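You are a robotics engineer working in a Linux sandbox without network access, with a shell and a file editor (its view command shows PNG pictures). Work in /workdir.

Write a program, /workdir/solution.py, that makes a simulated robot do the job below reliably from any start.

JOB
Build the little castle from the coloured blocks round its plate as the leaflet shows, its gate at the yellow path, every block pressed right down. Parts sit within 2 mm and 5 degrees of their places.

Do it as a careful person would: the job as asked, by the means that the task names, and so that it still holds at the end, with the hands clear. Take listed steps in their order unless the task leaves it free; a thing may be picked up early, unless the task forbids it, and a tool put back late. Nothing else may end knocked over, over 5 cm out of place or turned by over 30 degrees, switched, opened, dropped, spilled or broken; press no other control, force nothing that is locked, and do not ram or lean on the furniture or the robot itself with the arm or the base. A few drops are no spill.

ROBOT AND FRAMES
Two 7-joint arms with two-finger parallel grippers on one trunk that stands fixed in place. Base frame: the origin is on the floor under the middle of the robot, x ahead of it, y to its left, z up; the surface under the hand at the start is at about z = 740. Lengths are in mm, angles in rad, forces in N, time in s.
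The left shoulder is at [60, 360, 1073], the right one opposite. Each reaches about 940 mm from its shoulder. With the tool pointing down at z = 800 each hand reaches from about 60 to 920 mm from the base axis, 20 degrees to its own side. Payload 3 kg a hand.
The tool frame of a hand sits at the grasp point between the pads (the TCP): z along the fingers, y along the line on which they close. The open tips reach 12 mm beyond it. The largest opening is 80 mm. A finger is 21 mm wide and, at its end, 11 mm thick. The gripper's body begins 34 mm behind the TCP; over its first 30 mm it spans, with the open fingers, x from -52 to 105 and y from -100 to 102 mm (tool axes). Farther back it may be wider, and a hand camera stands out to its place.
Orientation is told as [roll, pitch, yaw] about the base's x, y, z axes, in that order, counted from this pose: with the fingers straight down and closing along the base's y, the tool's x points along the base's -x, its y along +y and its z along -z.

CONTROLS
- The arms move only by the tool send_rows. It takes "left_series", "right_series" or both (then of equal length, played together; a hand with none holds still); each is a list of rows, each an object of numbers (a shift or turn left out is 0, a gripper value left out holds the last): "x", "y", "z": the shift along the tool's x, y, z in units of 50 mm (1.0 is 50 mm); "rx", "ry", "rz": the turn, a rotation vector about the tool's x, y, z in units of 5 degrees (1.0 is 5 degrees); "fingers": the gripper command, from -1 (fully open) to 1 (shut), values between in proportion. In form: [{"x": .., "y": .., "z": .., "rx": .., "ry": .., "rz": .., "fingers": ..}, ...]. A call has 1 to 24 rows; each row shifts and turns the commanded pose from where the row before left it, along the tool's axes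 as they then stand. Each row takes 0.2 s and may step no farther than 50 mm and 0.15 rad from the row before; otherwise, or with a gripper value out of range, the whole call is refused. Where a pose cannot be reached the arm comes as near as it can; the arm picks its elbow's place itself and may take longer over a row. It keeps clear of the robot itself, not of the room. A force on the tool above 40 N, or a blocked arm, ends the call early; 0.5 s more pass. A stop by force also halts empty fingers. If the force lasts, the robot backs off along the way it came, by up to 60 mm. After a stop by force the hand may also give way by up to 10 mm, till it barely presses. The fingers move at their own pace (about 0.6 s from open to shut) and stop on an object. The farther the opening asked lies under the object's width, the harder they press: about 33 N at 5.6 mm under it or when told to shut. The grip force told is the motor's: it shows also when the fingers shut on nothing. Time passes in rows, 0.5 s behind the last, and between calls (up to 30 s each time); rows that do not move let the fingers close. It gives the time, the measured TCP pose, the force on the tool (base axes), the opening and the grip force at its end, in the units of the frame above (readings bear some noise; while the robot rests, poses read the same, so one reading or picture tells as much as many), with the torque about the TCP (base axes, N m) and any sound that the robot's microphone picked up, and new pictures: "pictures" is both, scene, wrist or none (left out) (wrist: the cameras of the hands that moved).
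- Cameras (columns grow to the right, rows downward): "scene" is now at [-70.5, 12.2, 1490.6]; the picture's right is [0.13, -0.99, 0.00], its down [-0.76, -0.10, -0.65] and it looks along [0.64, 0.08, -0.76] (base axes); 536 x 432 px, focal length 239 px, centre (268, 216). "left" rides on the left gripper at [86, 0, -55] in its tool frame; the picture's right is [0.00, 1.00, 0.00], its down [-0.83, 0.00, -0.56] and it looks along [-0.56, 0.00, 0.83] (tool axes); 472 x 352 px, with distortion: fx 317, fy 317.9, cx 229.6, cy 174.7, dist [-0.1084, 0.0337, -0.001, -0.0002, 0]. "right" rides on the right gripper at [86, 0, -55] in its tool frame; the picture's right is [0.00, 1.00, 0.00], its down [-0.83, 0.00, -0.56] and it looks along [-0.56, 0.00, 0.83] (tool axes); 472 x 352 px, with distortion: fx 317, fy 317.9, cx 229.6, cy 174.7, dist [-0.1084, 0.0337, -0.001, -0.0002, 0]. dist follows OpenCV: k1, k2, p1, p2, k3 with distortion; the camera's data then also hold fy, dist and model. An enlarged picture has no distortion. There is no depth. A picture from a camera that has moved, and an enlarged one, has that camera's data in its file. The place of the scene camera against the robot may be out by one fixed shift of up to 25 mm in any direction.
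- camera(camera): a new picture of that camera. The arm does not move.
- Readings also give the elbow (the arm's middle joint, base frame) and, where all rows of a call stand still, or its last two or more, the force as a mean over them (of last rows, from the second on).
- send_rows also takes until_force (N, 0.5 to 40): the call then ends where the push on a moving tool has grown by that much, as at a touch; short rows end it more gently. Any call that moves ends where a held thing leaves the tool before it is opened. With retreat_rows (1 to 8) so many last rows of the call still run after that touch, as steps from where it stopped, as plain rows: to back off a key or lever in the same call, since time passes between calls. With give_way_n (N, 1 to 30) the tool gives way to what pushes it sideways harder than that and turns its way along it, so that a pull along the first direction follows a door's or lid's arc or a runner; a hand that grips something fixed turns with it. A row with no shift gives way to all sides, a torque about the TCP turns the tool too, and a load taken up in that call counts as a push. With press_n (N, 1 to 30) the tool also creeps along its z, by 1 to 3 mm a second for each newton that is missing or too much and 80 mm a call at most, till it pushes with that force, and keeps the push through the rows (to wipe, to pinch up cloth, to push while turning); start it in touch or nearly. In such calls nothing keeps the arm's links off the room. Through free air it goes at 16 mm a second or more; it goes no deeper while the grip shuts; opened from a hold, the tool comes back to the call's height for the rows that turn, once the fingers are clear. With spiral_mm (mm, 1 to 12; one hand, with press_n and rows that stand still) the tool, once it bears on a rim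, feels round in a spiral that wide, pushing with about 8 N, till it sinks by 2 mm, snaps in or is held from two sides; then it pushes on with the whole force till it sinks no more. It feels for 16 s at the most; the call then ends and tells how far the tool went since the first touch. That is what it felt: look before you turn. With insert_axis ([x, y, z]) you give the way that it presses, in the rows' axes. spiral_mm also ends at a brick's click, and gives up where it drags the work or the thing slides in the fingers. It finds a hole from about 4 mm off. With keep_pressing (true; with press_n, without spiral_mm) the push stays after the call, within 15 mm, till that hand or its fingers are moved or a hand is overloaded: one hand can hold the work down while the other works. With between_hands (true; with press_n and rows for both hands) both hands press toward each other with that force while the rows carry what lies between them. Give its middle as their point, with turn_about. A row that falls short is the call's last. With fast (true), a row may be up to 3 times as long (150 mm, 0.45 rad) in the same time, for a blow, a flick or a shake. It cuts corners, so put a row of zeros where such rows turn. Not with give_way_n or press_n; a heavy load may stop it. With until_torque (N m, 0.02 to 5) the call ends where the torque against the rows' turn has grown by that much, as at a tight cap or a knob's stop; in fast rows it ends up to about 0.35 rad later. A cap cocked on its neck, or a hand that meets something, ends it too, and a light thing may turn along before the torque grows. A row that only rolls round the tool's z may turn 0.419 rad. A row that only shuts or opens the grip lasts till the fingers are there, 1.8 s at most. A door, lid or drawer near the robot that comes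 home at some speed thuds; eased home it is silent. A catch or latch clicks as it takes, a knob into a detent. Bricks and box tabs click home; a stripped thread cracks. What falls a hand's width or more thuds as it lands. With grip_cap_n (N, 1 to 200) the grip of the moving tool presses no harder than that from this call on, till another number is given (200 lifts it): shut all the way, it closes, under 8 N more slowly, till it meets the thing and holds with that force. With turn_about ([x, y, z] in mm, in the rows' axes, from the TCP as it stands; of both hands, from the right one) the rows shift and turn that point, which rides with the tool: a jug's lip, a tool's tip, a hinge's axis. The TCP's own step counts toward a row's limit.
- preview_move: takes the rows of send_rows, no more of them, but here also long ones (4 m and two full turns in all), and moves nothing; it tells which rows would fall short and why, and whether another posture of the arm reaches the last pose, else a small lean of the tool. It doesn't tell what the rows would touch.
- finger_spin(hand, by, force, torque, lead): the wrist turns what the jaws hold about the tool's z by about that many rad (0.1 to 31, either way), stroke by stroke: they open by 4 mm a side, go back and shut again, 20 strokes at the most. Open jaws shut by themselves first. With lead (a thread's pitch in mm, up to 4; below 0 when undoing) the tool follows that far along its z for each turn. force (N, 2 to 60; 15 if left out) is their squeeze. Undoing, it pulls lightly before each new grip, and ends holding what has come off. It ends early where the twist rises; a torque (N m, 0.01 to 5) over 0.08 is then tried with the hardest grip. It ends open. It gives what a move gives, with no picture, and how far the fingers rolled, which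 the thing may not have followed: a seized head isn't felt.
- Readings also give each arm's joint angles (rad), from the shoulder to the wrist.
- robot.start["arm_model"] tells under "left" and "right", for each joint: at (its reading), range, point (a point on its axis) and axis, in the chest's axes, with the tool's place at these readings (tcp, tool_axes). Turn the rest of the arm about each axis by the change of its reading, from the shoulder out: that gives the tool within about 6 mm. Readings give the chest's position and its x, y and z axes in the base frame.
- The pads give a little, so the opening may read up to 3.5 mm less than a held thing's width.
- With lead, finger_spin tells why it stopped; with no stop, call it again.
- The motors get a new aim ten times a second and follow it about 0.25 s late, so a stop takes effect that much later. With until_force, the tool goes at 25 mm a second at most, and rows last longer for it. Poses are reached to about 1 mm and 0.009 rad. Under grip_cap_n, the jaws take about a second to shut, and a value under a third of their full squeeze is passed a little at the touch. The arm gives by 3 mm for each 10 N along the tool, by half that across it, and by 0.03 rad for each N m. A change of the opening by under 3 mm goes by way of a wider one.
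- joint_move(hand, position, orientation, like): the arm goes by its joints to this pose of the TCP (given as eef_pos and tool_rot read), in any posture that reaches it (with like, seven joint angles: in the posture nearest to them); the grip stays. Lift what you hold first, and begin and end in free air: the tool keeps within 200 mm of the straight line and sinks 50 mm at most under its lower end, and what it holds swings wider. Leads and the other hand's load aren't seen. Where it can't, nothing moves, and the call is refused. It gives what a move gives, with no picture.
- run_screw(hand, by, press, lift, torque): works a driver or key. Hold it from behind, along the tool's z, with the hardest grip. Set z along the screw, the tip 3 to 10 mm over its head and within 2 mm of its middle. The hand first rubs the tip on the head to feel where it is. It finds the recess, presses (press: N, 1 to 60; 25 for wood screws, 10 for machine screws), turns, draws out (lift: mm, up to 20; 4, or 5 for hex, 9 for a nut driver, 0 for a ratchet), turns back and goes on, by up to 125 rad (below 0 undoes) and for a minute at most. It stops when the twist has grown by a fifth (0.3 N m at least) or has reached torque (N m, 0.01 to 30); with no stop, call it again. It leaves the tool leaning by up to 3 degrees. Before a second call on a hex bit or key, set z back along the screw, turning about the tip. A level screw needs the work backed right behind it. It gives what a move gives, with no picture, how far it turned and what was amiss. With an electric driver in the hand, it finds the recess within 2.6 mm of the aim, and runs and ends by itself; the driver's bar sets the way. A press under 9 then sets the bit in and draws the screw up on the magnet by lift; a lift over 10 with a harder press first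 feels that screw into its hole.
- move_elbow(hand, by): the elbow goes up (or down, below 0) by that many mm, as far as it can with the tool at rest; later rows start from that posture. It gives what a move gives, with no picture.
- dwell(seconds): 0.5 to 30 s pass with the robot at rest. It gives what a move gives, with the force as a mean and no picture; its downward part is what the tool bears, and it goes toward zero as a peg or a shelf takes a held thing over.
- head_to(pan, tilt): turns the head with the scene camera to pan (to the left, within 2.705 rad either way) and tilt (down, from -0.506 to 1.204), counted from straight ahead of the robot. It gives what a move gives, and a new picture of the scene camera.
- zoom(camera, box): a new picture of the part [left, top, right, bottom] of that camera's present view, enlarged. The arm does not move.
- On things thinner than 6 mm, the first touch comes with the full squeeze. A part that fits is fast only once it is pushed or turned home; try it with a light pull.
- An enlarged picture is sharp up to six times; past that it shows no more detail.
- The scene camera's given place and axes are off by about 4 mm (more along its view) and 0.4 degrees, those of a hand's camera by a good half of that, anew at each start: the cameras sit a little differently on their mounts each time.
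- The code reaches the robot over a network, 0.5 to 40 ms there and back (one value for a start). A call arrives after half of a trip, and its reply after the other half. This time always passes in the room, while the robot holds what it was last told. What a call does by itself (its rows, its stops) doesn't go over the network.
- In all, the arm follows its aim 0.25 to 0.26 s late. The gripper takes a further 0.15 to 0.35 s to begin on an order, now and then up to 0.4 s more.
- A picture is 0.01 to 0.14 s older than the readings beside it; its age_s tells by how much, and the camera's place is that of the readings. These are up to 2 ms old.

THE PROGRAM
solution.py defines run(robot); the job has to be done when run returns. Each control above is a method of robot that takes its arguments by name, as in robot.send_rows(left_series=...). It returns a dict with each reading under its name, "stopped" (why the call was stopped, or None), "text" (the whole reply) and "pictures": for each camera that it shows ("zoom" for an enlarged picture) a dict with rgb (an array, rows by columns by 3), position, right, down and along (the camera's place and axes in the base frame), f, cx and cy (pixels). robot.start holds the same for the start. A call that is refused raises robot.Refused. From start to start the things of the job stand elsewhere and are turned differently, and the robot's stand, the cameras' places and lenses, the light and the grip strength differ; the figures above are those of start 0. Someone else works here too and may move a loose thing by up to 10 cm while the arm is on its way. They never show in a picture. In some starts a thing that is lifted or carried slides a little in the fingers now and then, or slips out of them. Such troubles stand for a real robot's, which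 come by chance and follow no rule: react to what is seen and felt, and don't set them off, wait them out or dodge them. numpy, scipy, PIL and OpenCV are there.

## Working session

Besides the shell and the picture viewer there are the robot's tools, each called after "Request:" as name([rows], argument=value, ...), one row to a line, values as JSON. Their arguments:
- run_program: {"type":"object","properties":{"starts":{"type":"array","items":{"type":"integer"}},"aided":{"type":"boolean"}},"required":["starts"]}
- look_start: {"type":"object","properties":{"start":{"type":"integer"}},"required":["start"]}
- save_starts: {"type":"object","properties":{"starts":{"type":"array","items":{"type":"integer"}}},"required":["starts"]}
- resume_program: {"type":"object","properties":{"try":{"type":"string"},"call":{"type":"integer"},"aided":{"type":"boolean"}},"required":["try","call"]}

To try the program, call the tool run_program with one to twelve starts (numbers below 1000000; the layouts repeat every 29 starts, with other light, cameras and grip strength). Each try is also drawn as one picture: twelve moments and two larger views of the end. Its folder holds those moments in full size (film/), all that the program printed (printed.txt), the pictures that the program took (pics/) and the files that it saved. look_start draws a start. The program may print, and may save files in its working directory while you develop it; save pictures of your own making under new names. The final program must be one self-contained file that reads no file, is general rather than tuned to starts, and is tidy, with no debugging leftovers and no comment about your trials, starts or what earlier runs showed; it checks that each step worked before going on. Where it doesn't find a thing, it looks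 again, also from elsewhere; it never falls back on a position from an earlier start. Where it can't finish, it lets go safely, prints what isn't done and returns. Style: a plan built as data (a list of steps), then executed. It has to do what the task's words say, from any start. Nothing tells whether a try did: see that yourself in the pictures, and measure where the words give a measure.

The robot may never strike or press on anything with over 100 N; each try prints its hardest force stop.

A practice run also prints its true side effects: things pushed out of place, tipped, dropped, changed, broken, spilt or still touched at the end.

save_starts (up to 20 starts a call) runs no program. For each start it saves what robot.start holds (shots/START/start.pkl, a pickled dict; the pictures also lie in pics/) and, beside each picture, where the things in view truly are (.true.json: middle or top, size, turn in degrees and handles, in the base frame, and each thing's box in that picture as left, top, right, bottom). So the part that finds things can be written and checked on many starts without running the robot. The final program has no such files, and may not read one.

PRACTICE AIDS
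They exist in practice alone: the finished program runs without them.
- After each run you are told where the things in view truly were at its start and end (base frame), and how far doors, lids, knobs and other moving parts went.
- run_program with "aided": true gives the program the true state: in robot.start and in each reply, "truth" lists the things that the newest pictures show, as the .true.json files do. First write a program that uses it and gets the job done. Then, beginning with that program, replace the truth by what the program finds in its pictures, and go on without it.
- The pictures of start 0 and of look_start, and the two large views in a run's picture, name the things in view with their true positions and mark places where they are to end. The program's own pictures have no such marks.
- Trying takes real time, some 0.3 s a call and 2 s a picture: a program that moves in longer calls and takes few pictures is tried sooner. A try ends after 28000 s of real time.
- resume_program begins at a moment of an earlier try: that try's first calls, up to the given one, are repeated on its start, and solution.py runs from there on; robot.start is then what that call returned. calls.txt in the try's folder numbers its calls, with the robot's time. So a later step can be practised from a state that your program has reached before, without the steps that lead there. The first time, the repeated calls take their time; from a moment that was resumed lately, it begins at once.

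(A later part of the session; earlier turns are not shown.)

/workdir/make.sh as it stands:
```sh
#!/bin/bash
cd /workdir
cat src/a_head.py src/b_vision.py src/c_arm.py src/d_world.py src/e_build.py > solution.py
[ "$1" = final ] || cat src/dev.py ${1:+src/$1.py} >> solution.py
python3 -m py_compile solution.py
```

```bash
cd /workdir; cat src/d_world.py; cat tmp/show.sh; cat tmp/off.py
```

```text
# ---------------------------------------------------------------- the table

ASIDE, BEHIND = 710.0, 510.0  # how far from the plate's middle the arms may go

# Views in search of the plate: the head's pan and tilt, then the hand's pitch.
SEARCH_VIEWS = [(0.0, 0.87, 0.45), (-0.4, 0.8, 0.15), (0.4, 0.8, 0.7)]
# Views of the plate for calibration: yaw from the way out of the shoulder, pitch, distance.
PLATE_VIEWS = [(0.0, 0.45, 340), (1.2, 0.0, 300), (-1.3, 0.2, 300), (-2.7, 0.4, 300)]
# Rounds of views of the table, as places in the plate's frame. The later ones serve if a block is missing.
TABLE_VIEWS = [[(x, y) for y, xs in ((390, (0, 220)), (130, (220, 0)), (-130, (0, 220)), (-390, (220, 0))) for x in xs],
               [(x, y) for y in (480, 240, 0, -240, -480) for x in (-110, 110, 320)]]

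# Views of a block that has fallen: yaw from the middle of the wrist's range, pitch.
STRAY_VIEWS = [(-2.4, -0.15), (-1.2, -0.15), (0.0, -0.15), (0.6, 0.55), (1.2, -0.15), (2.4, -0.15)]


class Site:
    """What stands on the table, and safe ways for the hands among it."""

    def __init__(self, robot):
        self.robot = robot
        self.arms = [Arm(robot, "left"), Arm(robot, "right")]
        self.plate = self.leaflet = None
        self.table = None  # its outline
        self.loose, self.built = [], []
        self.bumps = []  # grips on the way to which the hand met something
        self.calibrated = self.surveyed = False

    def seat(self, slot):
        """The block of a slot, in its place."""
        back = slot.runs == "back"
        middle = (slot.studs - 1) / 2
        x = FIRST_ROW + PITCH * (slot.row + middle * back)
        y = PITCH * (3.5 - slot.column - middle * (not back))
        return Block(slot.colour, slot.studs, self.plate @ level(x, y, COURSE * slot.course, 0 if back else np.pi / 2))

    def fixtures(self):
        boxes = [(frame(), (200, -1500, 0), (1500, 1500, TABLE_Z))]
        if self.plate is not None:
            across = stud_places(8)[-1] + STUD_HALF
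            boxes += [(self.plate, (-PLATE_HALF[0], -PLATE_HALF[1], -PLATE_THICK), (*PLATE_HALF, 0)),
                      (self.plate, (FIRST_ROW - STUD_HALF, -across, 0),
                       (FIRST_ROW + 3 * PITCH + STUD_HALF, across, HEIGHT - COURSE))]
        if self.leaflet is not None:
            boxes.append((self.leaflet @ spin((0, LEAFLET_LEAN, 0)), (-4, -LEAFLET_HALF - 4, -5),
                          (150, LEAFLET_HALF + 4, LEAFLET_LENGTH + 4)))
        return boxes

    def bounds(self):
        """Beyond the space that the job needs there may be walls."""
        if self.plate is None:
            return []
        x, y = self.plate[:2, 3]
        return [(frame(), (-500, max(y + ASIDE, 620), 0), (1500, 2000, 2000)),
                (frame(), (-500, -2000, 0), (1500, min(y - ASIDE, -620), 2000)),
                (frame(), (x + BEHIND, -2000, 0), (2000, 2000, 2000))]

    def obstacles(self, arm, loose=None, parked=True):
        """All that this arm must keep clear of, with the other hand at its rest or where it is now."""
        other, = without(self.arms, arm)
        other_arm = [(other.rest if parked else other.aim, (-90, -120, -330), (120, 120, 30)),
                     (frame(other.shoulder), (-170, -170, -350), (170, 170, 400))]
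        blocks = self.built + (self.loose if loose is None else loose)
        return Boxes(self.fixtures() + self.bounds() + other_arm + boxes_of(blocks))

    def route(self, arm, start, goal, gap, load=None, parked=True):
        """Stations on a short way up, across and down that has room to spare; None if there is none."""
        obstacles = self.obstacles(arm, parked=parked)

        def room(pose):
            return obstacles.gaps(arm.spheres(pose, gap, load)).min() if arm.reaches(pose, 6) else -np.inf

        def raised(pose, height, inward):
            outward = (pose[:3, 3] - arm.shoulder) * (1, 1, 0)
            inward = min(inward / np.linalg.norm(outward), max(1 - 450 / np.linalg.norm(outward), 0))
            return lifted(frame(-inward * outward) @ pose, max(height - pose[2, 3], 0))

        least = min(room(start) - 2, room(goal) - 2, 8)
        best, lowest = None, np.inf
        for rise, inward in itertools.product((0, 30, 70, 120, 180, 250), (0, 60, 180)):
            height = min(start[2, 3], goal[2, 3]) + rise
            stations = [raised(start, height, inward), raised(goal, height, inward), goal]
            legs = [leg for leg in zip([start] + stations, stations) if max(apart(*leg)) > 0.01]
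            cost = sum(apart(*leg)[0] for leg in legs)
            for pose in (pose for leg in legs for pose in arm.way(*leg, 25, 0.25)):
                if cost < lowest:
                    free = room(pose)
                    cost += max(35 - free, 0) ** 2 / 6 if free > least else np.inf
            if cost < lowest:
                best, lowest = [second for _, second in legs], cost
        return best

    def follow_route(self, arm, goal, gap):
        stations = self.route(arm, arm.aim, goal, max(arm.gap, gap or 0), arm.load, parked=False)
        if stations is None:
            raise Mishap("no clear way for the %s hand" % arm.name)
        for station in stations:
            arm.move(station, gap)

    def travel(self, arm, goal, gap=None):
        """Take a hand through free air to a pose, with the other one out of the way and the elbow up."""
        self.park(without(self.arms, arm))
        self.follow_route(arm, goal, gap)
        if arm.twist() > 0.7:
            arm.raise_elbow()
        if arm.twist() > 1.0 and arm.load is None:
            self.follow_route(arm, arm.aloft(goal), gap)
            arm.untwist(arm.aim)
            self.follow_route(arm, goal, gap)

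    def park(self, arms):
        for arm in arms:
            if apart(arm.aim, arm.rest)[0] > 10:
                self.follow_route(arm, arm.rest, OPEN if arm.load is None else None)
                if arm.twist() > 0.15:
                    arm.untwist(arm.rest)

    def view(self, arm, target, distance, yaw, pitch):
        """Pictures of a point: one, from nearer the shoulder if need be, or none."""
        rotation = pointing_down(0, pitch, yaw)
        pose = frame(-rotation @ transform(arm.mount, (0, 0, distance)), rotation)
        axis = np.cross(target - arm.shoulder, (0, 0, 1))
        obstacles = self.obstacles(arm)
        for swing in np.arange(0, 0.8, 0.15):
            goal = frame(target, turn(swing * axis / np.linalg.norm(axis))) @ pose
            if arm.reaches(goal, -10) and obstacles.gaps(arm.spheres(goal, OPEN)).min() > 40:
                self.travel(arm, goal, OPEN)
                return [arm.look()]
        return []

    def margin(self, point):
        """How far a point lies within the table's edge."""
        return cv2.pointPolygonTest(self.table, tuple(point[:2]), True)

    def nearest_arm(self, point):
        return min(self.arms, key=lambda arm: np.linalg.norm(point - arm.shoulder))

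    def find_plate(self):
        """Spot the plate with the head, then measure it and calibrate the hands' cameras on it."""
        self.plate = None
        self.park(self.arms)
        gains = white_balance(self.robot.start["pictures"]["scene"])
        for pan, tilt, pitch in SEARCH_VIEWS:
            picture = Picture(self.robot.head_to(pan=pan, tilt=tilt)["pictures"]["scene"], gains)
            rough = spot_plate(picture, (250, -600), (950, 600))
            if rough is None:
                continue
            for picture in self.view(self.nearest_arm(rough[:3, 3]), rough[:3, 3], 400, heading(rough), pitch):
                self.plate = spot_plate(picture, rough[:2, 3] - 260, rough[:2, 3] + 260)
            if self.plate is not None:
                break
        else:
            raise Mishap("the plate is not to be seen")
        albums = []
        for arm in self.arms:
            outward = self.plate[:3, 3] - arm.shoulder
            albums.append([picture for yaw, pitch, distance in PLATE_VIEWS for picture in self.view(
                arm, self.plate[:3, 3], distance, np.arctan2(outward[1], outward[0]) + arm.side * yaw, pitch)])
        self.plate, mounts = calibrate(albums, self.plate)
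        for arm, mount in zip(self.arms, mounts):
            arm.mount = mount
        self.calibrated = True

    def missing(self):
        """How many blocks of each kind are neither built in nor known to be loose."""
        return Counter(map(kind, PLAN)) - Counter(map(kind, self.loose + self.built))

    def known(self, blocks):
        """All that has a colour, for telling it from what is unknown."""
        return [(PATH_SHAPE, self.plate, [YELLOW]), (LEAFLET_SHAPE, self.leaflet, COLOURS)] + [
            (block.shape, block.pose, GUISES[block.colour]) for block in blocks]

    def survey(self):
        """Find the leaflet and all loose blocks afresh."""
        pictures = []
        earlier = None if self.table is None else [block for block in self.loose if block.standing()]
        middle = self.plate[:2, 3]
        region = middle - (280, 680), middle + (480, 680)
        for places in TABLE_VIEWS:
            for x, y in places:
                target = transform(self.plate, (x, y, 0))
                pictures += self.view(self.nearest_arm(target), target, 450, heading(self.plate), 0.55)
            leaflet = find_leaflet(pictures, self.plate)
            self.leaflet = self.leaflet if leaflet is None else leaflet
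            if self.leaflet is not None:
                self.loose = find_blocks(pictures, Map(*region, 3.0), Boxes(self.fixtures()), self.built)
                self.find_strays(pictures, Map(*region, 6.0), self.doubtful(pictures, earlier))
                if not self.missing():
                    break
        if self.leaflet is None:
            raise Mishap("the leaflet is not to be seen")
        if self.table is None:
            things = Boxes(self.fixtures()[1:2] + boxes_of(self.loose))
            self.table = find_table(pictures, Map(middle - (PLATE_HALF[0] + 40, 680), region[1], 6.0), things)
        self.surveyed = True

    def doubtful(self, pictures, earlier):
        """The loose blocks that suit the pictures poorly, weren't there earlier, or are one too many of their kind."""
        wanted = Counter(map(kind, PLAN)) - Counter(map(kind, self.built))
        flaws = {}
        for block in self.loose:
            agreement = match(block, best_views(pictures, block.centre()), without(self.loose + self.built, block))
            new = earlier is not None and not any(
                kind(other) == kind(block) and np.linalg.norm(other.centre() - block.centre()) < 5 for other in earlier)
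            flaws[block] = 1 - agreement.fill + agreement.spill + new
        doubtful = []
        for block in sorted(self.loose, key=flaws.get):
            wanted[kind(block)] -= 1
            if flaws[block] > 0.1 or wanted[kind(block)] < 0:
                doubtful.append(block)
        return doubtful

    def find_strays(self, pictures, grid, doubtful):
        """Look closely at whatever isn't plainly a block that stands on the table."""
        self.loose = [block for block in self.loose if block not in doubtful]
        for colour, _ in list(self.missing().elements()):
            others = self.loose + self.built
            known = self.known(others)
            point = spot_stray(grid, colour, pictures, known)
            if point is None:
                continue
            arm = self.nearest_arm(point)
            middle = arm.angles(frame(point, pointing_down(0, 0, 0)))[2]
            close = [picture for yaw, pitch in STRAY_VIEWS for picture in (
                self.view(arm, point, 280, middle + yaw, pitch)
                or self.view(arm, point, 380, middle + yaw, pitch + 0.2))]
            close += best_views(pictures, point)[:max(4 - len(close), 0)]
            nearer = spot_stray(Map(point[:2] - 90, point[:2] + 90, 4.0), colour, close, known)
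            sizes = [studs for other, studs in self.missing() if other == colour]
            solids = Boxes(self.fixtures()[:2] + boxes_of(others))
            block = fit_stray(colour, sizes, point if nearer is None else nearer, close, known, solids, others)
            self.loose += [] if block is None else [block]
        for block in doubtful:
            if self.missing()[kind(block)] and not any(
                    other.colour == block.colour and np.linalg.norm(other.centre() - block.centre()) < 30
                    for other in self.loose):
                block.examined = True
                self.loose.append(block)

    def confirm(self, block, picture):
        """Measure a loose block in a close picture, and check that nothing near it has moved."""
        others = without(self.loose + self.built, block)
        measured = settle(block, [picture], (6, 3, 2, 1.2, 1.2), others)
        agreement = match(measured, [picture], others)
        scale = picture.scale(block.centre())
        around = picture.silhouette([corners((-60, -60, -25), (60, 60, 0))], frame(block.centre()))
        strange = np.isin(unexplained(picture, self.known(others + [measured]), 5 * scale), list(COLOURS)) & around
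        if block.examined:
            as_known = agreement.fill > 0.85 and agreement.spill < 0.2
        else:
            as_known = agreement.fill > 0.93 and agreement.spill < 0.05 and strange.sum() < 200 * scale ** 2
        if not as_known or agreement.seen < 300:
            self.loose.remove(block)
            raise Mishap("the block, or something near it, is not where it was")
        block.pose = measured.pose
#!/bin/bash
# show.sh run [from-pattern] : condensed log
grep -v "^   #[0-9]* t=.*rows {'until\|joint_move\|move_elbow\|mount\|^      [a-z]*[0-9] c=.*yaw [-0-9.]*$\|load True shift\|^  !!" /workdir/runs/$1/dev.txt | sed "s/'name': //; s/-stud castle block//; s/'size': \[[^]]*\], //; s/the commanded pose is now the measured one//" | cut -c1-${2:-210}
"""offline helpers: load a run's log"""
import sys, pickle, glob, time; sys.path.insert(0,'/workdir')
import solution as S
from solution import *
from PIL import Image
class FakeArm: pass
def load(run):
    d=glob.glob(f'/workdir/runs/{run}' if isinstance(run,str) else f'/workdir/runs/{run:03d}_*')[0]
    log=pickle.load(open(d+'/log.pkl','rb'))
    files={}
    for f in sorted(glob.glob(d+'/pics/*.png'),key=lambda f:int(f.split('/')[-1].split('_')[0])): files.setdefault(f.split('_')[-1][:-4],[]).append(f)
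    for name,kw,r in log:
        if isinstance(r,str): continue
        for k,v in r['pictures'].items():
            v['file']=files[k].pop(0); v['rgb']=np.array(Image.open(v['file']).convert('RGB'))
    gains={k:white_balance(v) for k,v in log[0][2]['pictures'].items()}
    for name,kw,r in log:
        if not isinstance(r,str):
            for k,v in r['pictures'].items(): v['gains']=gains[k]
    return log
def shots(log, mounts=None):
    """[(n, name, data, tool, gap, truth)]"""
    out=[]; last=log[0][2]
    for n,(name,kw,r) in enumerate(log):
        if isinstance(r,str): continue
        if 'left_eef_pos' in r and name!='preview_move': last=r
        if name=='camera' and kw['camera']!='scene':
            h=kw['camera']
            out.append((n,h,r['pictures'][h],frame(last[h+'_eef_pos'],pointing_down(*last[h+'_tool_rot'])),last[h+'_finger_gap'],r.get('truth')))
    return out
def pic(s, mounts):
    a=FakeArm(); a.tool=s[3]; a.gap=s[4]; a.mount=mounts[s[1]]
    p=Picture(s[2],s[2].get('gains',(1,1,1)),a); p.n=s[0]; p.hand=s[1]; p.truth=s[5]; p.gap=s[4]
    return p
def calib(log):
    sh=shots(log); nom={'left':NOMINAL_MOUNT,'right':NOMINAL_MOUNT}
    p0=pic(sh[0],nom)
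    sc=[r for nm,kw,r in log if nm=='head_to'][-1]
    rough=spot_plate(Picture(sc['pictures']['scene'],sc['pictures']['scene']['gains']),(200,-700),(950,700))
    pl=spot_plate(p0,rough[:2,3]-260,rough[:2,3]+260)
    al=[[pic(s,nom) for s in sh[1:9] if s[1]==h] for h in ('left','right')]
    pl,m=S.calibrate.__closure__[2].cell_contents(al,pl) if False else raw('calibrate')(al,pl)
    return pl,dict(zip(('left','right'),m))
def raw(name):
    f=getattr(S,name)
    while getattr(f,'__closure__',None):
        c=[x.cell_contents for x in f.__closure__ if callable(x.cell_contents) and getattr(x.cell_contents,'__name__','')==name]
        if not c: break
        f=c[0]
    return f
PAL=np.array([(150,120,90),(200,200,200),(255,0,0),(0,200,0),(0,0,255),(255,255,0),(0,0,0)],np.uint8)
def draw(p, blocks=(), scale=1, labels=False):
    im=PAL[p.labels] if labels else p.rgb.clip(0,255).astype(np.uint8)
    im=cv2.resize(im,None,fx=scale,fy=scale,interpolation=cv2.INTER_NEAREST if labels else cv2.INTER_CUBIC)
    for b in blocks:
        sh,pose=(b.shape,b.pose) if hasattr(b,'shape') else b
        _,px,_=p.outline(sh,inverse(p.camera)@pose)
        for u,v in (px+0.5)*scale:
            if 0<=u<im.shape[1] and 0<=v<im.shape[0]: cv2.circle(im,(int(u),int(v)),1 if scale>1 else 0,(255,0,255),-1)
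    cv2.putText(im,str(getattr(p,'n','')),(4,16),0,0.6,(255,255,255),2)
    return im
def mosaic(ims, cols, path='/workdir/tmp/m.png'):
    h=max(i.shape[0] for i in ims); w=max(i.shape[1] for i in ims)
    rows=-(-len(ims)//cols); out=np.zeros((rows*h,cols*w,3),np.uint8)
    for k,i in enumerate(ims): out[k//cols*h:k//cols*h+i.shape[0],k%cols*w:k%cols*w+i.shape[1]]=i
    Image.fromarray(out).save(path)
import json
def files(run):
    """shots from the picture files alone (camera's own pose)"""
    out=[]
    for f in sorted(glob.glob(f'/workdir/runs/{run}/pics/*.png')):
        n,h=f.split('/')[-1][:-4].split('_')
        if int(n)==0 or h not in('left','right'): continue
        d=json.load(open(f[:-3]+'json')); d['rgb']=np.array(Image.open(f).convert('RGB'))
        R=np.c_[d['right'],d['down'],d['along']]; u,_,vt=np.linalg.svd(R)
        out.append((int(n),h,d,frame(d['position'],u@vt)@inverse(NOMINAL_MOUNT),80,None))
    return out
def calib_files(sh, xy):
    nom={'left':NOMINAL_MOUNT,'right':NOMINAL_MOUNT}
    al=[[pic(s,nom) for s in sh[1:9] if s[1]==h] for h in ('left','right')]
    pl,m=raw('calibrate')(al,level(*xy,749,0))
    return pl,dict(zip(('left','right'),m))
PLATES={0:(488,40),3:(488,-160),4:(588,-60),11:(588,-60),15:(588,-10),19:(588,-110)}
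import builtins; print=builtins.print
```

```bash
cd /workdir; cp -r src tmp/src_v6; ./make.sh final; wc -l solution.py; grep -n "truth\|open(\|pickle" solution.py; tail -15 solution.py; cat src/b_vision.py | head -330
```

```text
1779 solution.py
        try:
            free_hand(site, arm)
            site.park([arm])
        except (*SETBACKS, site.robot.Refused) as error:
            print("The %s hand is not at its rest: %s." % (arm.name, error))


def run(robot):
    site = Site(robot)
    undone = list(PLAN)
    while undone and fill(site, undone[0]):
        undone.pop(0)
    clear_hands(site)
    for slot in undone:
        print("Not done: step %d, %s." % (slot.step, describe(slot)))


# ---------------------------------------------------------------- pictures

def classify(chroma, clipped):
    """Label pixels by their colour ratios, which light and shade hardly change. Clipped ones lack some red."""
    redness, yellowness = chroma[..., 0], chroma[..., 1]
    labels = np.full(redness.shape, WOOD, np.uint8)
    labels[redness + yellowness < 0.45] = GREY
    labels[yellowness - 2 * redness > 0.6] = YELLOW
    labels[redness < np.where(labels == YELLOW, -0.1, -0.24)] = GREEN
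    labels[clipped & (labels != YELLOW) & (yellowness > 0.17)] = WOOD
    labels[yellowness < np.clip(0.8 * redness - 0.08, -0.1, -0.01)] = BLUE
    labels[redness > np.clip(1.6 * yellowness, 0.45, 0.72)] = RED
    return labels


def sample(image, pixels, interpolation=cv2.INTER_NEAREST, outside=UNSEEN):
    if not pixels.size:
        return np.zeros(pixels.shape[:-1] + image.shape[2:], image.dtype)
    pixels = pixels.astype(np.float32)
    return cv2.remap(image, pixels[..., 0], pixels[..., 1], interpolation, borderValue=outside)


def grown(mask, radius):
    return cv2.distanceTransform((~mask).astype(np.uint8), cv2.DIST_L2, 3) <= radius


class Picture:
    """An undistorted, labelled picture. A hand's picture is placed by the tool and the arm's mount."""

    def __init__(self, data, gains=(1, 1, 1), arm=None):
        self.focal = np.array([data["f"], data.get("fy", data["f"])])
        self.middle = np.array([data["cx"], data["cy"]]) - 0.5
        rgb = data["rgb"]
        if data.get("dist") is not None:
            matrix = np.vstack([np.c_[np.diag(self.focal), self.middle], (0, 0, 1)])
            rgb = cv2.undistort(rgb, matrix, np.array(data["dist"], float))
        self.clipped = rgb[..., 0] > 249
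        self.rgb = rgb * np.array(gains, np.float32)
        self.logs = np.log(cv2.GaussianBlur(self.rgb, (0, 0), 0.7) + 4)
        self.chroma = -np.diff(self.logs, axis=2)
        self.labels = classify(self.chroma, self.clipped)
        if arm is None:
            self.camera = frame(data["position"], np.c_[data["right"], data["down"], data["along"]])
        else:
            self.tool = arm.tool
            self.camera = arm.tool @ arm.mount
            fingers = grown(self.silhouette(finger_shape(arm.gap + 3), arm.tool), 14)
            self.labels[fingers & np.isin(self.labels, BACKGROUND)] = UNSEEN

    def pixels(self, points):
        """Where points given in the camera's frame show."""
        return points[..., :2] / np.maximum(points[..., 2:], 5.0) * self.focal + self.middle

    def project(self, points):
        return self.pixels(transform(inverse(self.camera), points))

    def scale(self, point):
        """Pixels per mm at a point."""
        return self.focal[0] / max(transform(inverse(self.camera), point)[2], 30.0)

    def shows(self, point, margin=0.0):
        pixel, border = self.project(point), margin * self.scale(point)
        return bool(np.all(pixel > border) and np.all(pixel < np.array(self.labels.shape[::-1]) - border))

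    def fill(self, parts):
        mask = np.zeros(self.labels.shape, np.uint8)
        for pixels in parts:
            hull = cv2.convexHull(np.clip(pixels * 16, -3e5, 3e5).round().astype(np.int32))
            cv2.fillConvexPoly(mask, hull, 1, shift=4)
        return mask

    def silhouette(self, shape, pose):
        return self.fill([self.project(transform(pose, part)) for part in shape]) > 0

    def outline(self, shape, relative):
        """Points on the outline of a shape posed in the camera's frame, with their pixels and normals."""
        parts = [self.pixels(transform(relative, part)) for part in shape]
        points, normals = [], []
        for part, pixels in zip(shape, parts):
            first = cv2.convexHull(pixels.astype(np.float32), returnPoints=False)[:, 0]
            second = np.roll(first, -1)
            sides = pixels[second] - pixels[first]
            lengths = np.hypot(*sides.T) + 1e-9
            ends = np.cumsum(lengths)
            marks = np.arange(1.0, ends[-1], max(3.0, ends[-1] / 400))
            side = np.searchsorted(ends, marks)
            back = ((ends[side] - marks) / lengths[side])[:, None]
            points.append(part[first[side]] * back + part[second[side]] * (1 - back))
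            normals.append(sides[side, ::-1] * (1, -1) / lengths[side, None])
        points, normals = np.vstack(points), np.vstack(normals)
        pixels = self.pixels(transform(relative, points))
        free = sample(self.fill(parts), (pixels + 2.5 * normals)[None])[0] == 0
        return points[free], pixels[free], normals[free]

    def edges(self, pixels, normals, inside, outside, reach, rim):
        """How far along each normal the nearest change from inside to outside lies; nan for none.

        The labels may end up to rim short of it, where glare or grazing light bleach a block.
        With no labels given for outside, any clear step in colour counts.
        """
        def profile(image, offsets, interpolation=cv2.INTER_LINEAR):
            return sample(image, pixels[:, None] + normals[:, None] * offsets[..., None], interpolation)

        def jumps_in(image, offsets):
            values = profile(image, offsets)
            return np.linalg.norm(values[:, 6:] - values[:, :-6], axis=2)

        steps = np.arange(-reach - rim - 3, reach + 3.1, 0.5)
        labels = profile(self.labels, steps, cv2.INTER_NEAREST)
        within = np.isin(labels, inside)
        windows = np.lib.stride_tricks.sliding_window_view
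        if outside is None:
            jumps = windows(jumps_in(self.logs, steps), 6, 1)
            changes = (jumps.argmax(2) == 2) & (jumps[..., 2] > 0.2) & within[:, :-11] & (labels[:, 11:] != UNSEEN)
        else:
            beyond = np.isin(labels, outside)
            changes = windows(within, 12, 1)[..., :6].all(2) & ~within[:, 6:-5] & windows(beyond, 12, 1)[..., 9:].all(2)
        places = steps[5:-6] + 0.25
        offsets = places[np.where(changes, np.abs(places), np.inf).argmin(1)]
        if rim:
            steps = np.arange(-3, rim + 2, 0.5)
            jumps = jumps_in(self.chroma, offsets[:, None] + steps)
            clear = jumps >= np.maximum(0.45 * jumps.max(1, keepdims=True), 0.1)
            clear[:, 1:] &= jumps[:, 1:] >= jumps[:, :-1]
            offsets = offsets + np.where(clear, steps[3:-3], 0).max(1)
        for _ in range(2):
            colours = profile(self.rgb, offsets[:, None] + np.arange(-2.5, 2.6, 0.5))
            colours = colours - colours[:, -1:]
            contrast = (colours[:, 0] ** 2).sum(1)
            share = np.clip((colours * colours[:, :1]).sum(2) / (contrast[:, None] + 1), 0, 1)
            offsets = offsets + share.sum(1) / 2 - 2.75
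        return np.where(changes.any(1) & (contrast > 100) & (np.abs(offsets) < reach + 1), offsets, np.nan)


# A shape seen in a picture: relative(values) is its pose in the camera's frame, inside and outside are
# the labels at its outline, and screen holds what may hide it. A block's colour ends somewhere between
# two outlines: leeway is 1 for the inner one and -1 for the outer one.
Sight = namedtuple("Sight", "picture shape relative inside outside leeway screen", defaults=(0, None))


def find_outline(sight, values, reach):
    """The outline points of a sight that meet an edge within reach (mm), their normals and those edges."""
    picture, relative = sight.picture, sight.relative(values)
    points, pixels, normals = picture.outline(sight.shape, relative)
    if len(points) and sight.screen is not None:
        shown = ~sight.screen.hide(transform(picture.camera @ relative, points), picture.camera[:3, 3])
        points, pixels, normals = points[shown], pixels[shown], normals[shown]
    if not len(points):
        return points, normals, pixels, 1.0
    scale = picture.focal[0] / max(relative[2, 3], 30.0)
    span = max(3.0, reach * scale)
    rim = abs(sight.leeway) * BLEACHED_RIM * scale
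    offsets = picture.edges(pixels, normals, sight.inside, sight.outside, span, rim)
    met = offsets * sight.leeway < 1 + scale
    return points[met], normals[met], pixels[met] + normals[met] * offsets[met, None], span


def fit(start, spreads, sights, reaches):
    """Adjust the values until the outlines lie on the pictures' edges.

    Gives the values and the number of outline points that agree with them.
    """
    start = np.array(start, float)
    values, stiffness, agreeing = start.copy(), 1 / np.array(spreads, float) ** 2, 0
    for reach in reaches:
        outlines = [find_outline(sight, values, reach) for sight in sights]

        def misfit(trial):
            return np.concatenate([np.zeros(0)] + [
                ((sight.picture.pixels(transform(sight.relative(trial), points)) - edges) * normals).sum(1)
                for sight, (points, normals, edges, _) in zip(sights, outlines)])

        errors = misfit(values)
        if len(errors) < 10:
            return values, 0
        tolerance = np.concatenate([np.full(len(points), span / 4) for points, _, _, span in outlines])
        slopes = np.stack([(misfit(values + 1e-4 * axis) - errors) / 1e-4 for axis in np.eye(len(values))], 1)
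        step = np.zeros(len(values))
        for _ in range(8):
            weights = 1 / (1 + ((errors + slopes @ step) / tolerance) ** 2)
            step = -np.linalg.solve(slopes.T @ (slopes * weights[:, None]) + np.diag(stiffness),
                                    slopes.T @ (weights * errors) + stiffness * (values - start))
        values = values + step
        agreeing = int((np.abs(errors + slopes @ step) < 2 * tolerance).sum())
    return values, agreeing


def fit_block(block, pose_of, spreads, pictures, reaches, others=()):
    """The block in that pose_of(values) which suits the pictures best, and how many outline points agree."""
    outside = [label for label in (*BACKGROUND, *COLOURS) if label != block.colour]
    screen = Boxes(boxes_of(others)) if others else None
    sights = [Sight(picture, shape, lambda values, view=inverse(picture.camera): view @ pose_of(values),
                    [block.colour], outside, leeway, screen)
              for picture in pictures for shape, leeway in ((block.shape, -1), (block.crown(), 1))]
    values, agreeing = fit(np.zeros(len(spreads)), spreads, sights, reaches)
    return block.at(pose_of(values)), agreeing


def fit_held(load, picture):
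    """How a held block (posed in the tool's frame) sits between the pads, where it can only slide and swing.

    None if it isn't there.
    """
    def pose_of(values):
        return frame(values[:3], turn((0, values[3], 0))) @ load.pose

    view = inverse(picture.camera) @ picture.tool
    sight = Sight(picture, load.shape, lambda values: view @ pose_of(values), [load.colour, WOOD], None)
    best = (70, load.pose)  # with less of an outline than this, it is taken to sit as before
    for along, down, swing in itertools.product((0, -5, 5), (0, 6, 12, 18), (0, -0.12, 0.12)):
        values, agreeing = fit((along, 0, down, swing), (1, 0.5, 1, 0.02), [sight], (3, 2, 1, 1))
        _, pixels, normals = picture.outline(load.shape, sight.relative(values))
        within, beyond = sample(picture.labels, np.array([pixels - 4 * normals, pixels + 4 * normals])) == load.colour
        merit = (agreeing + (within & ~beyond).sum()) * (1.25 if along == down == swing == 0 else 1)
        best = max(best, (merit, pose_of(values * (1, 0, 1, 1))), key=lambda pair: pair[0])
    return load.at(best[1]) if match(load.at(picture.tool @ best[1]), [picture]).fill > 0.9 else None


def sliding(pose, pivot):
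    """Poses reached by shifting along x and y and turning about the upright through pivot."""
    return lambda values: level(*(pivot + (values[0], values[1], 0)), values[2]) @ frame(-pivot) @ pose


Match = namedtuple("Match", "seen fill spill gain")


def match(block, pictures, others=()):
    """How well a block explains the pictures.

    seen: the area of its colour in its silhouettes; fill: the share of that against plain background
    on its crown; spill: the share of its surroundings with its colour that no other block accounts for.
    """
    own = pale = empty = spilt = around = 0.0
    for picture in pictures:
        scale = picture.scale(block.centre())
        inside = picture.silhouette(block.shape, block.pose)
        coloured = picture.labels == block.colour
        lacking = picture.silhouette(block.crown(), block.pose) & (picture.labels <= GREY)
        pale += lacking.sum() / scale ** 2
        empty += (lacking & ~grown(coloured, 1 + BLEACHED_RIM * scale)).sum() / scale ** 2
        for other in others:
            if other.colour == block.colour and np.linalg.norm(other.centre() - block.centre()) < 250:
                coloured &= ~grown(picture.silhouette(other.shape, other.pose), 1 + scale)
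        ring = grown(inside, 1 + 6 * scale) & ~grown(inside, 1 + 1.5 * scale)
        own += (inside & coloured).sum() / scale ** 2
        spilt += (ring & coloured).sum() / scale ** 2
        around += ring.sum() / scale ** 2
    return Match(own, own / (own + empty + 1), spilt / (around + 1), own - pale - empty)


class Map:
    """A grid of cells on a level plane."""

    def __init__(self, low, high, cell):
        self.low, self.cell = np.array(low, float), cell
        self.x, self.y = np.meshgrid(np.arange(low[0], high[0], cell), np.arange(low[1], high[1], cell), indexing="ij")

    def points(self, z):
        return np.stack([self.x, self.y, np.full(self.x.shape, z)], -1)

    def labels(self, picture, z):
        return sample(picture.labels, picture.project(self.points(z)))

    def search(self, layers, patterns, radius, yaws, window=np.s_[:, :]):
        """The (x, y, yaw) at which the patterns, functions of local x and y, suit their layers best."""
        ticks = np.arange(-(radius // self.cell), radius // self.cell + 1) * self.cell
        x, y = np.meshgrid(ticks, ticks, indexing="ij")
        best = (-np.inf,)
        for yaw in yaws:
            local = np.cos(yaw) * x + np.sin(yaw) * y, np.cos(yaw) * y - np.sin(yaw) * x
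            score = sum(cv2.filter2D(layer[window].astype(np.float32), -1, pattern(*local).astype(np.float32),
                                     borderType=cv2.BORDER_CONSTANT) for layer, pattern in zip(layers, patterns))
            cell = np.unravel_index(score.argmax(), score.shape)
            best = max(best, (score[cell], self.x[window][cell], self.y[window][cell], yaw))
        return best[1:]


def white_balance(data):
    """The gains that give the table its usual colour in a picture of it."""
    picture = Picture(data)
    pixels = picture.project(Map((380, -450), (850, 450), 4.0).points(TABLE_Z))
    usable = sample(np.uint8(~picture.clipped), pixels, outside=0) > 0
    chroma = sample(picture.chroma, pixels)[usable]
    wood = np.median(chroma[chroma.sum(1) >= np.percentile(chroma.sum(1), 30)], 0)
    for _ in range(4):
        distances = np.linalg.norm(chroma - wood, axis=1)
        wood = np.median(chroma[distances < distances.min() + 0.12], 0)
    redness, yellowness = wood - WOOD_CHROMA
    return np.exp([-redness, 0, yellowness])


def rectangle(x, y, low, high, half_y):
    return (x >= low) & (x <= high) & (np.abs(y) <= half_y)


def spot_plate(picture, low, high):
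    """Roughly where the grey plate with its yellow path lies."""
    grid = Map(low, high, 4.0)
    labels = grid.labels(picture, TABLE_Z + PLATE_THICK)
    half_x, half_y = PLATE_HALF

    def plate(x, y):
        return 2.0 * rectangle(x, y, -half_x, half_x, half_y) - rectangle(x, y, -half_x - 30, half_x + 30, half_y + 30)

    def path(x, y):
        return 4.0 * rectangle(x, y, -half_x, PATH_DEPTH - half_x, PATH_HALF)

    grey = (labels == GREY) - 1.0 * (labels == WOOD)
    x, y, yaw = grid.search([grey, (labels == YELLOW) - 0.5 * (labels == GREY)], [plate, path], 220,
                            np.radians(np.arange(-180, 180, 4)))
    pose = level(x, y, TABLE_Z + PLATE_THICK, yaw)
    for shape, colours in ((PLATE_SHAPE, [GREY]), (PATH_SHAPE, PATH_GUISES)):
        shown = picture.labels[picture.silhouette(shape, pose)]
        if np.isin(shown, colours).sum() <= 0.3 * len(shown):
            return None
    return pose


def calibrate(albums, plate):
    """The plate's pose and the cameras' mounts that together explain each hand's pictures of the plate."""
    def plate_of(values):
        return level(*(plate[:3, 3] + values[:3]), heading(plate) + values[3])

    def mount_of(values, hand):
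        shift, angles = values[4:].reshape(-1, 2, 3)[hand]
        return NOMINAL_MOUNT @ frame(shift, turn(angles))

    sights = []
```

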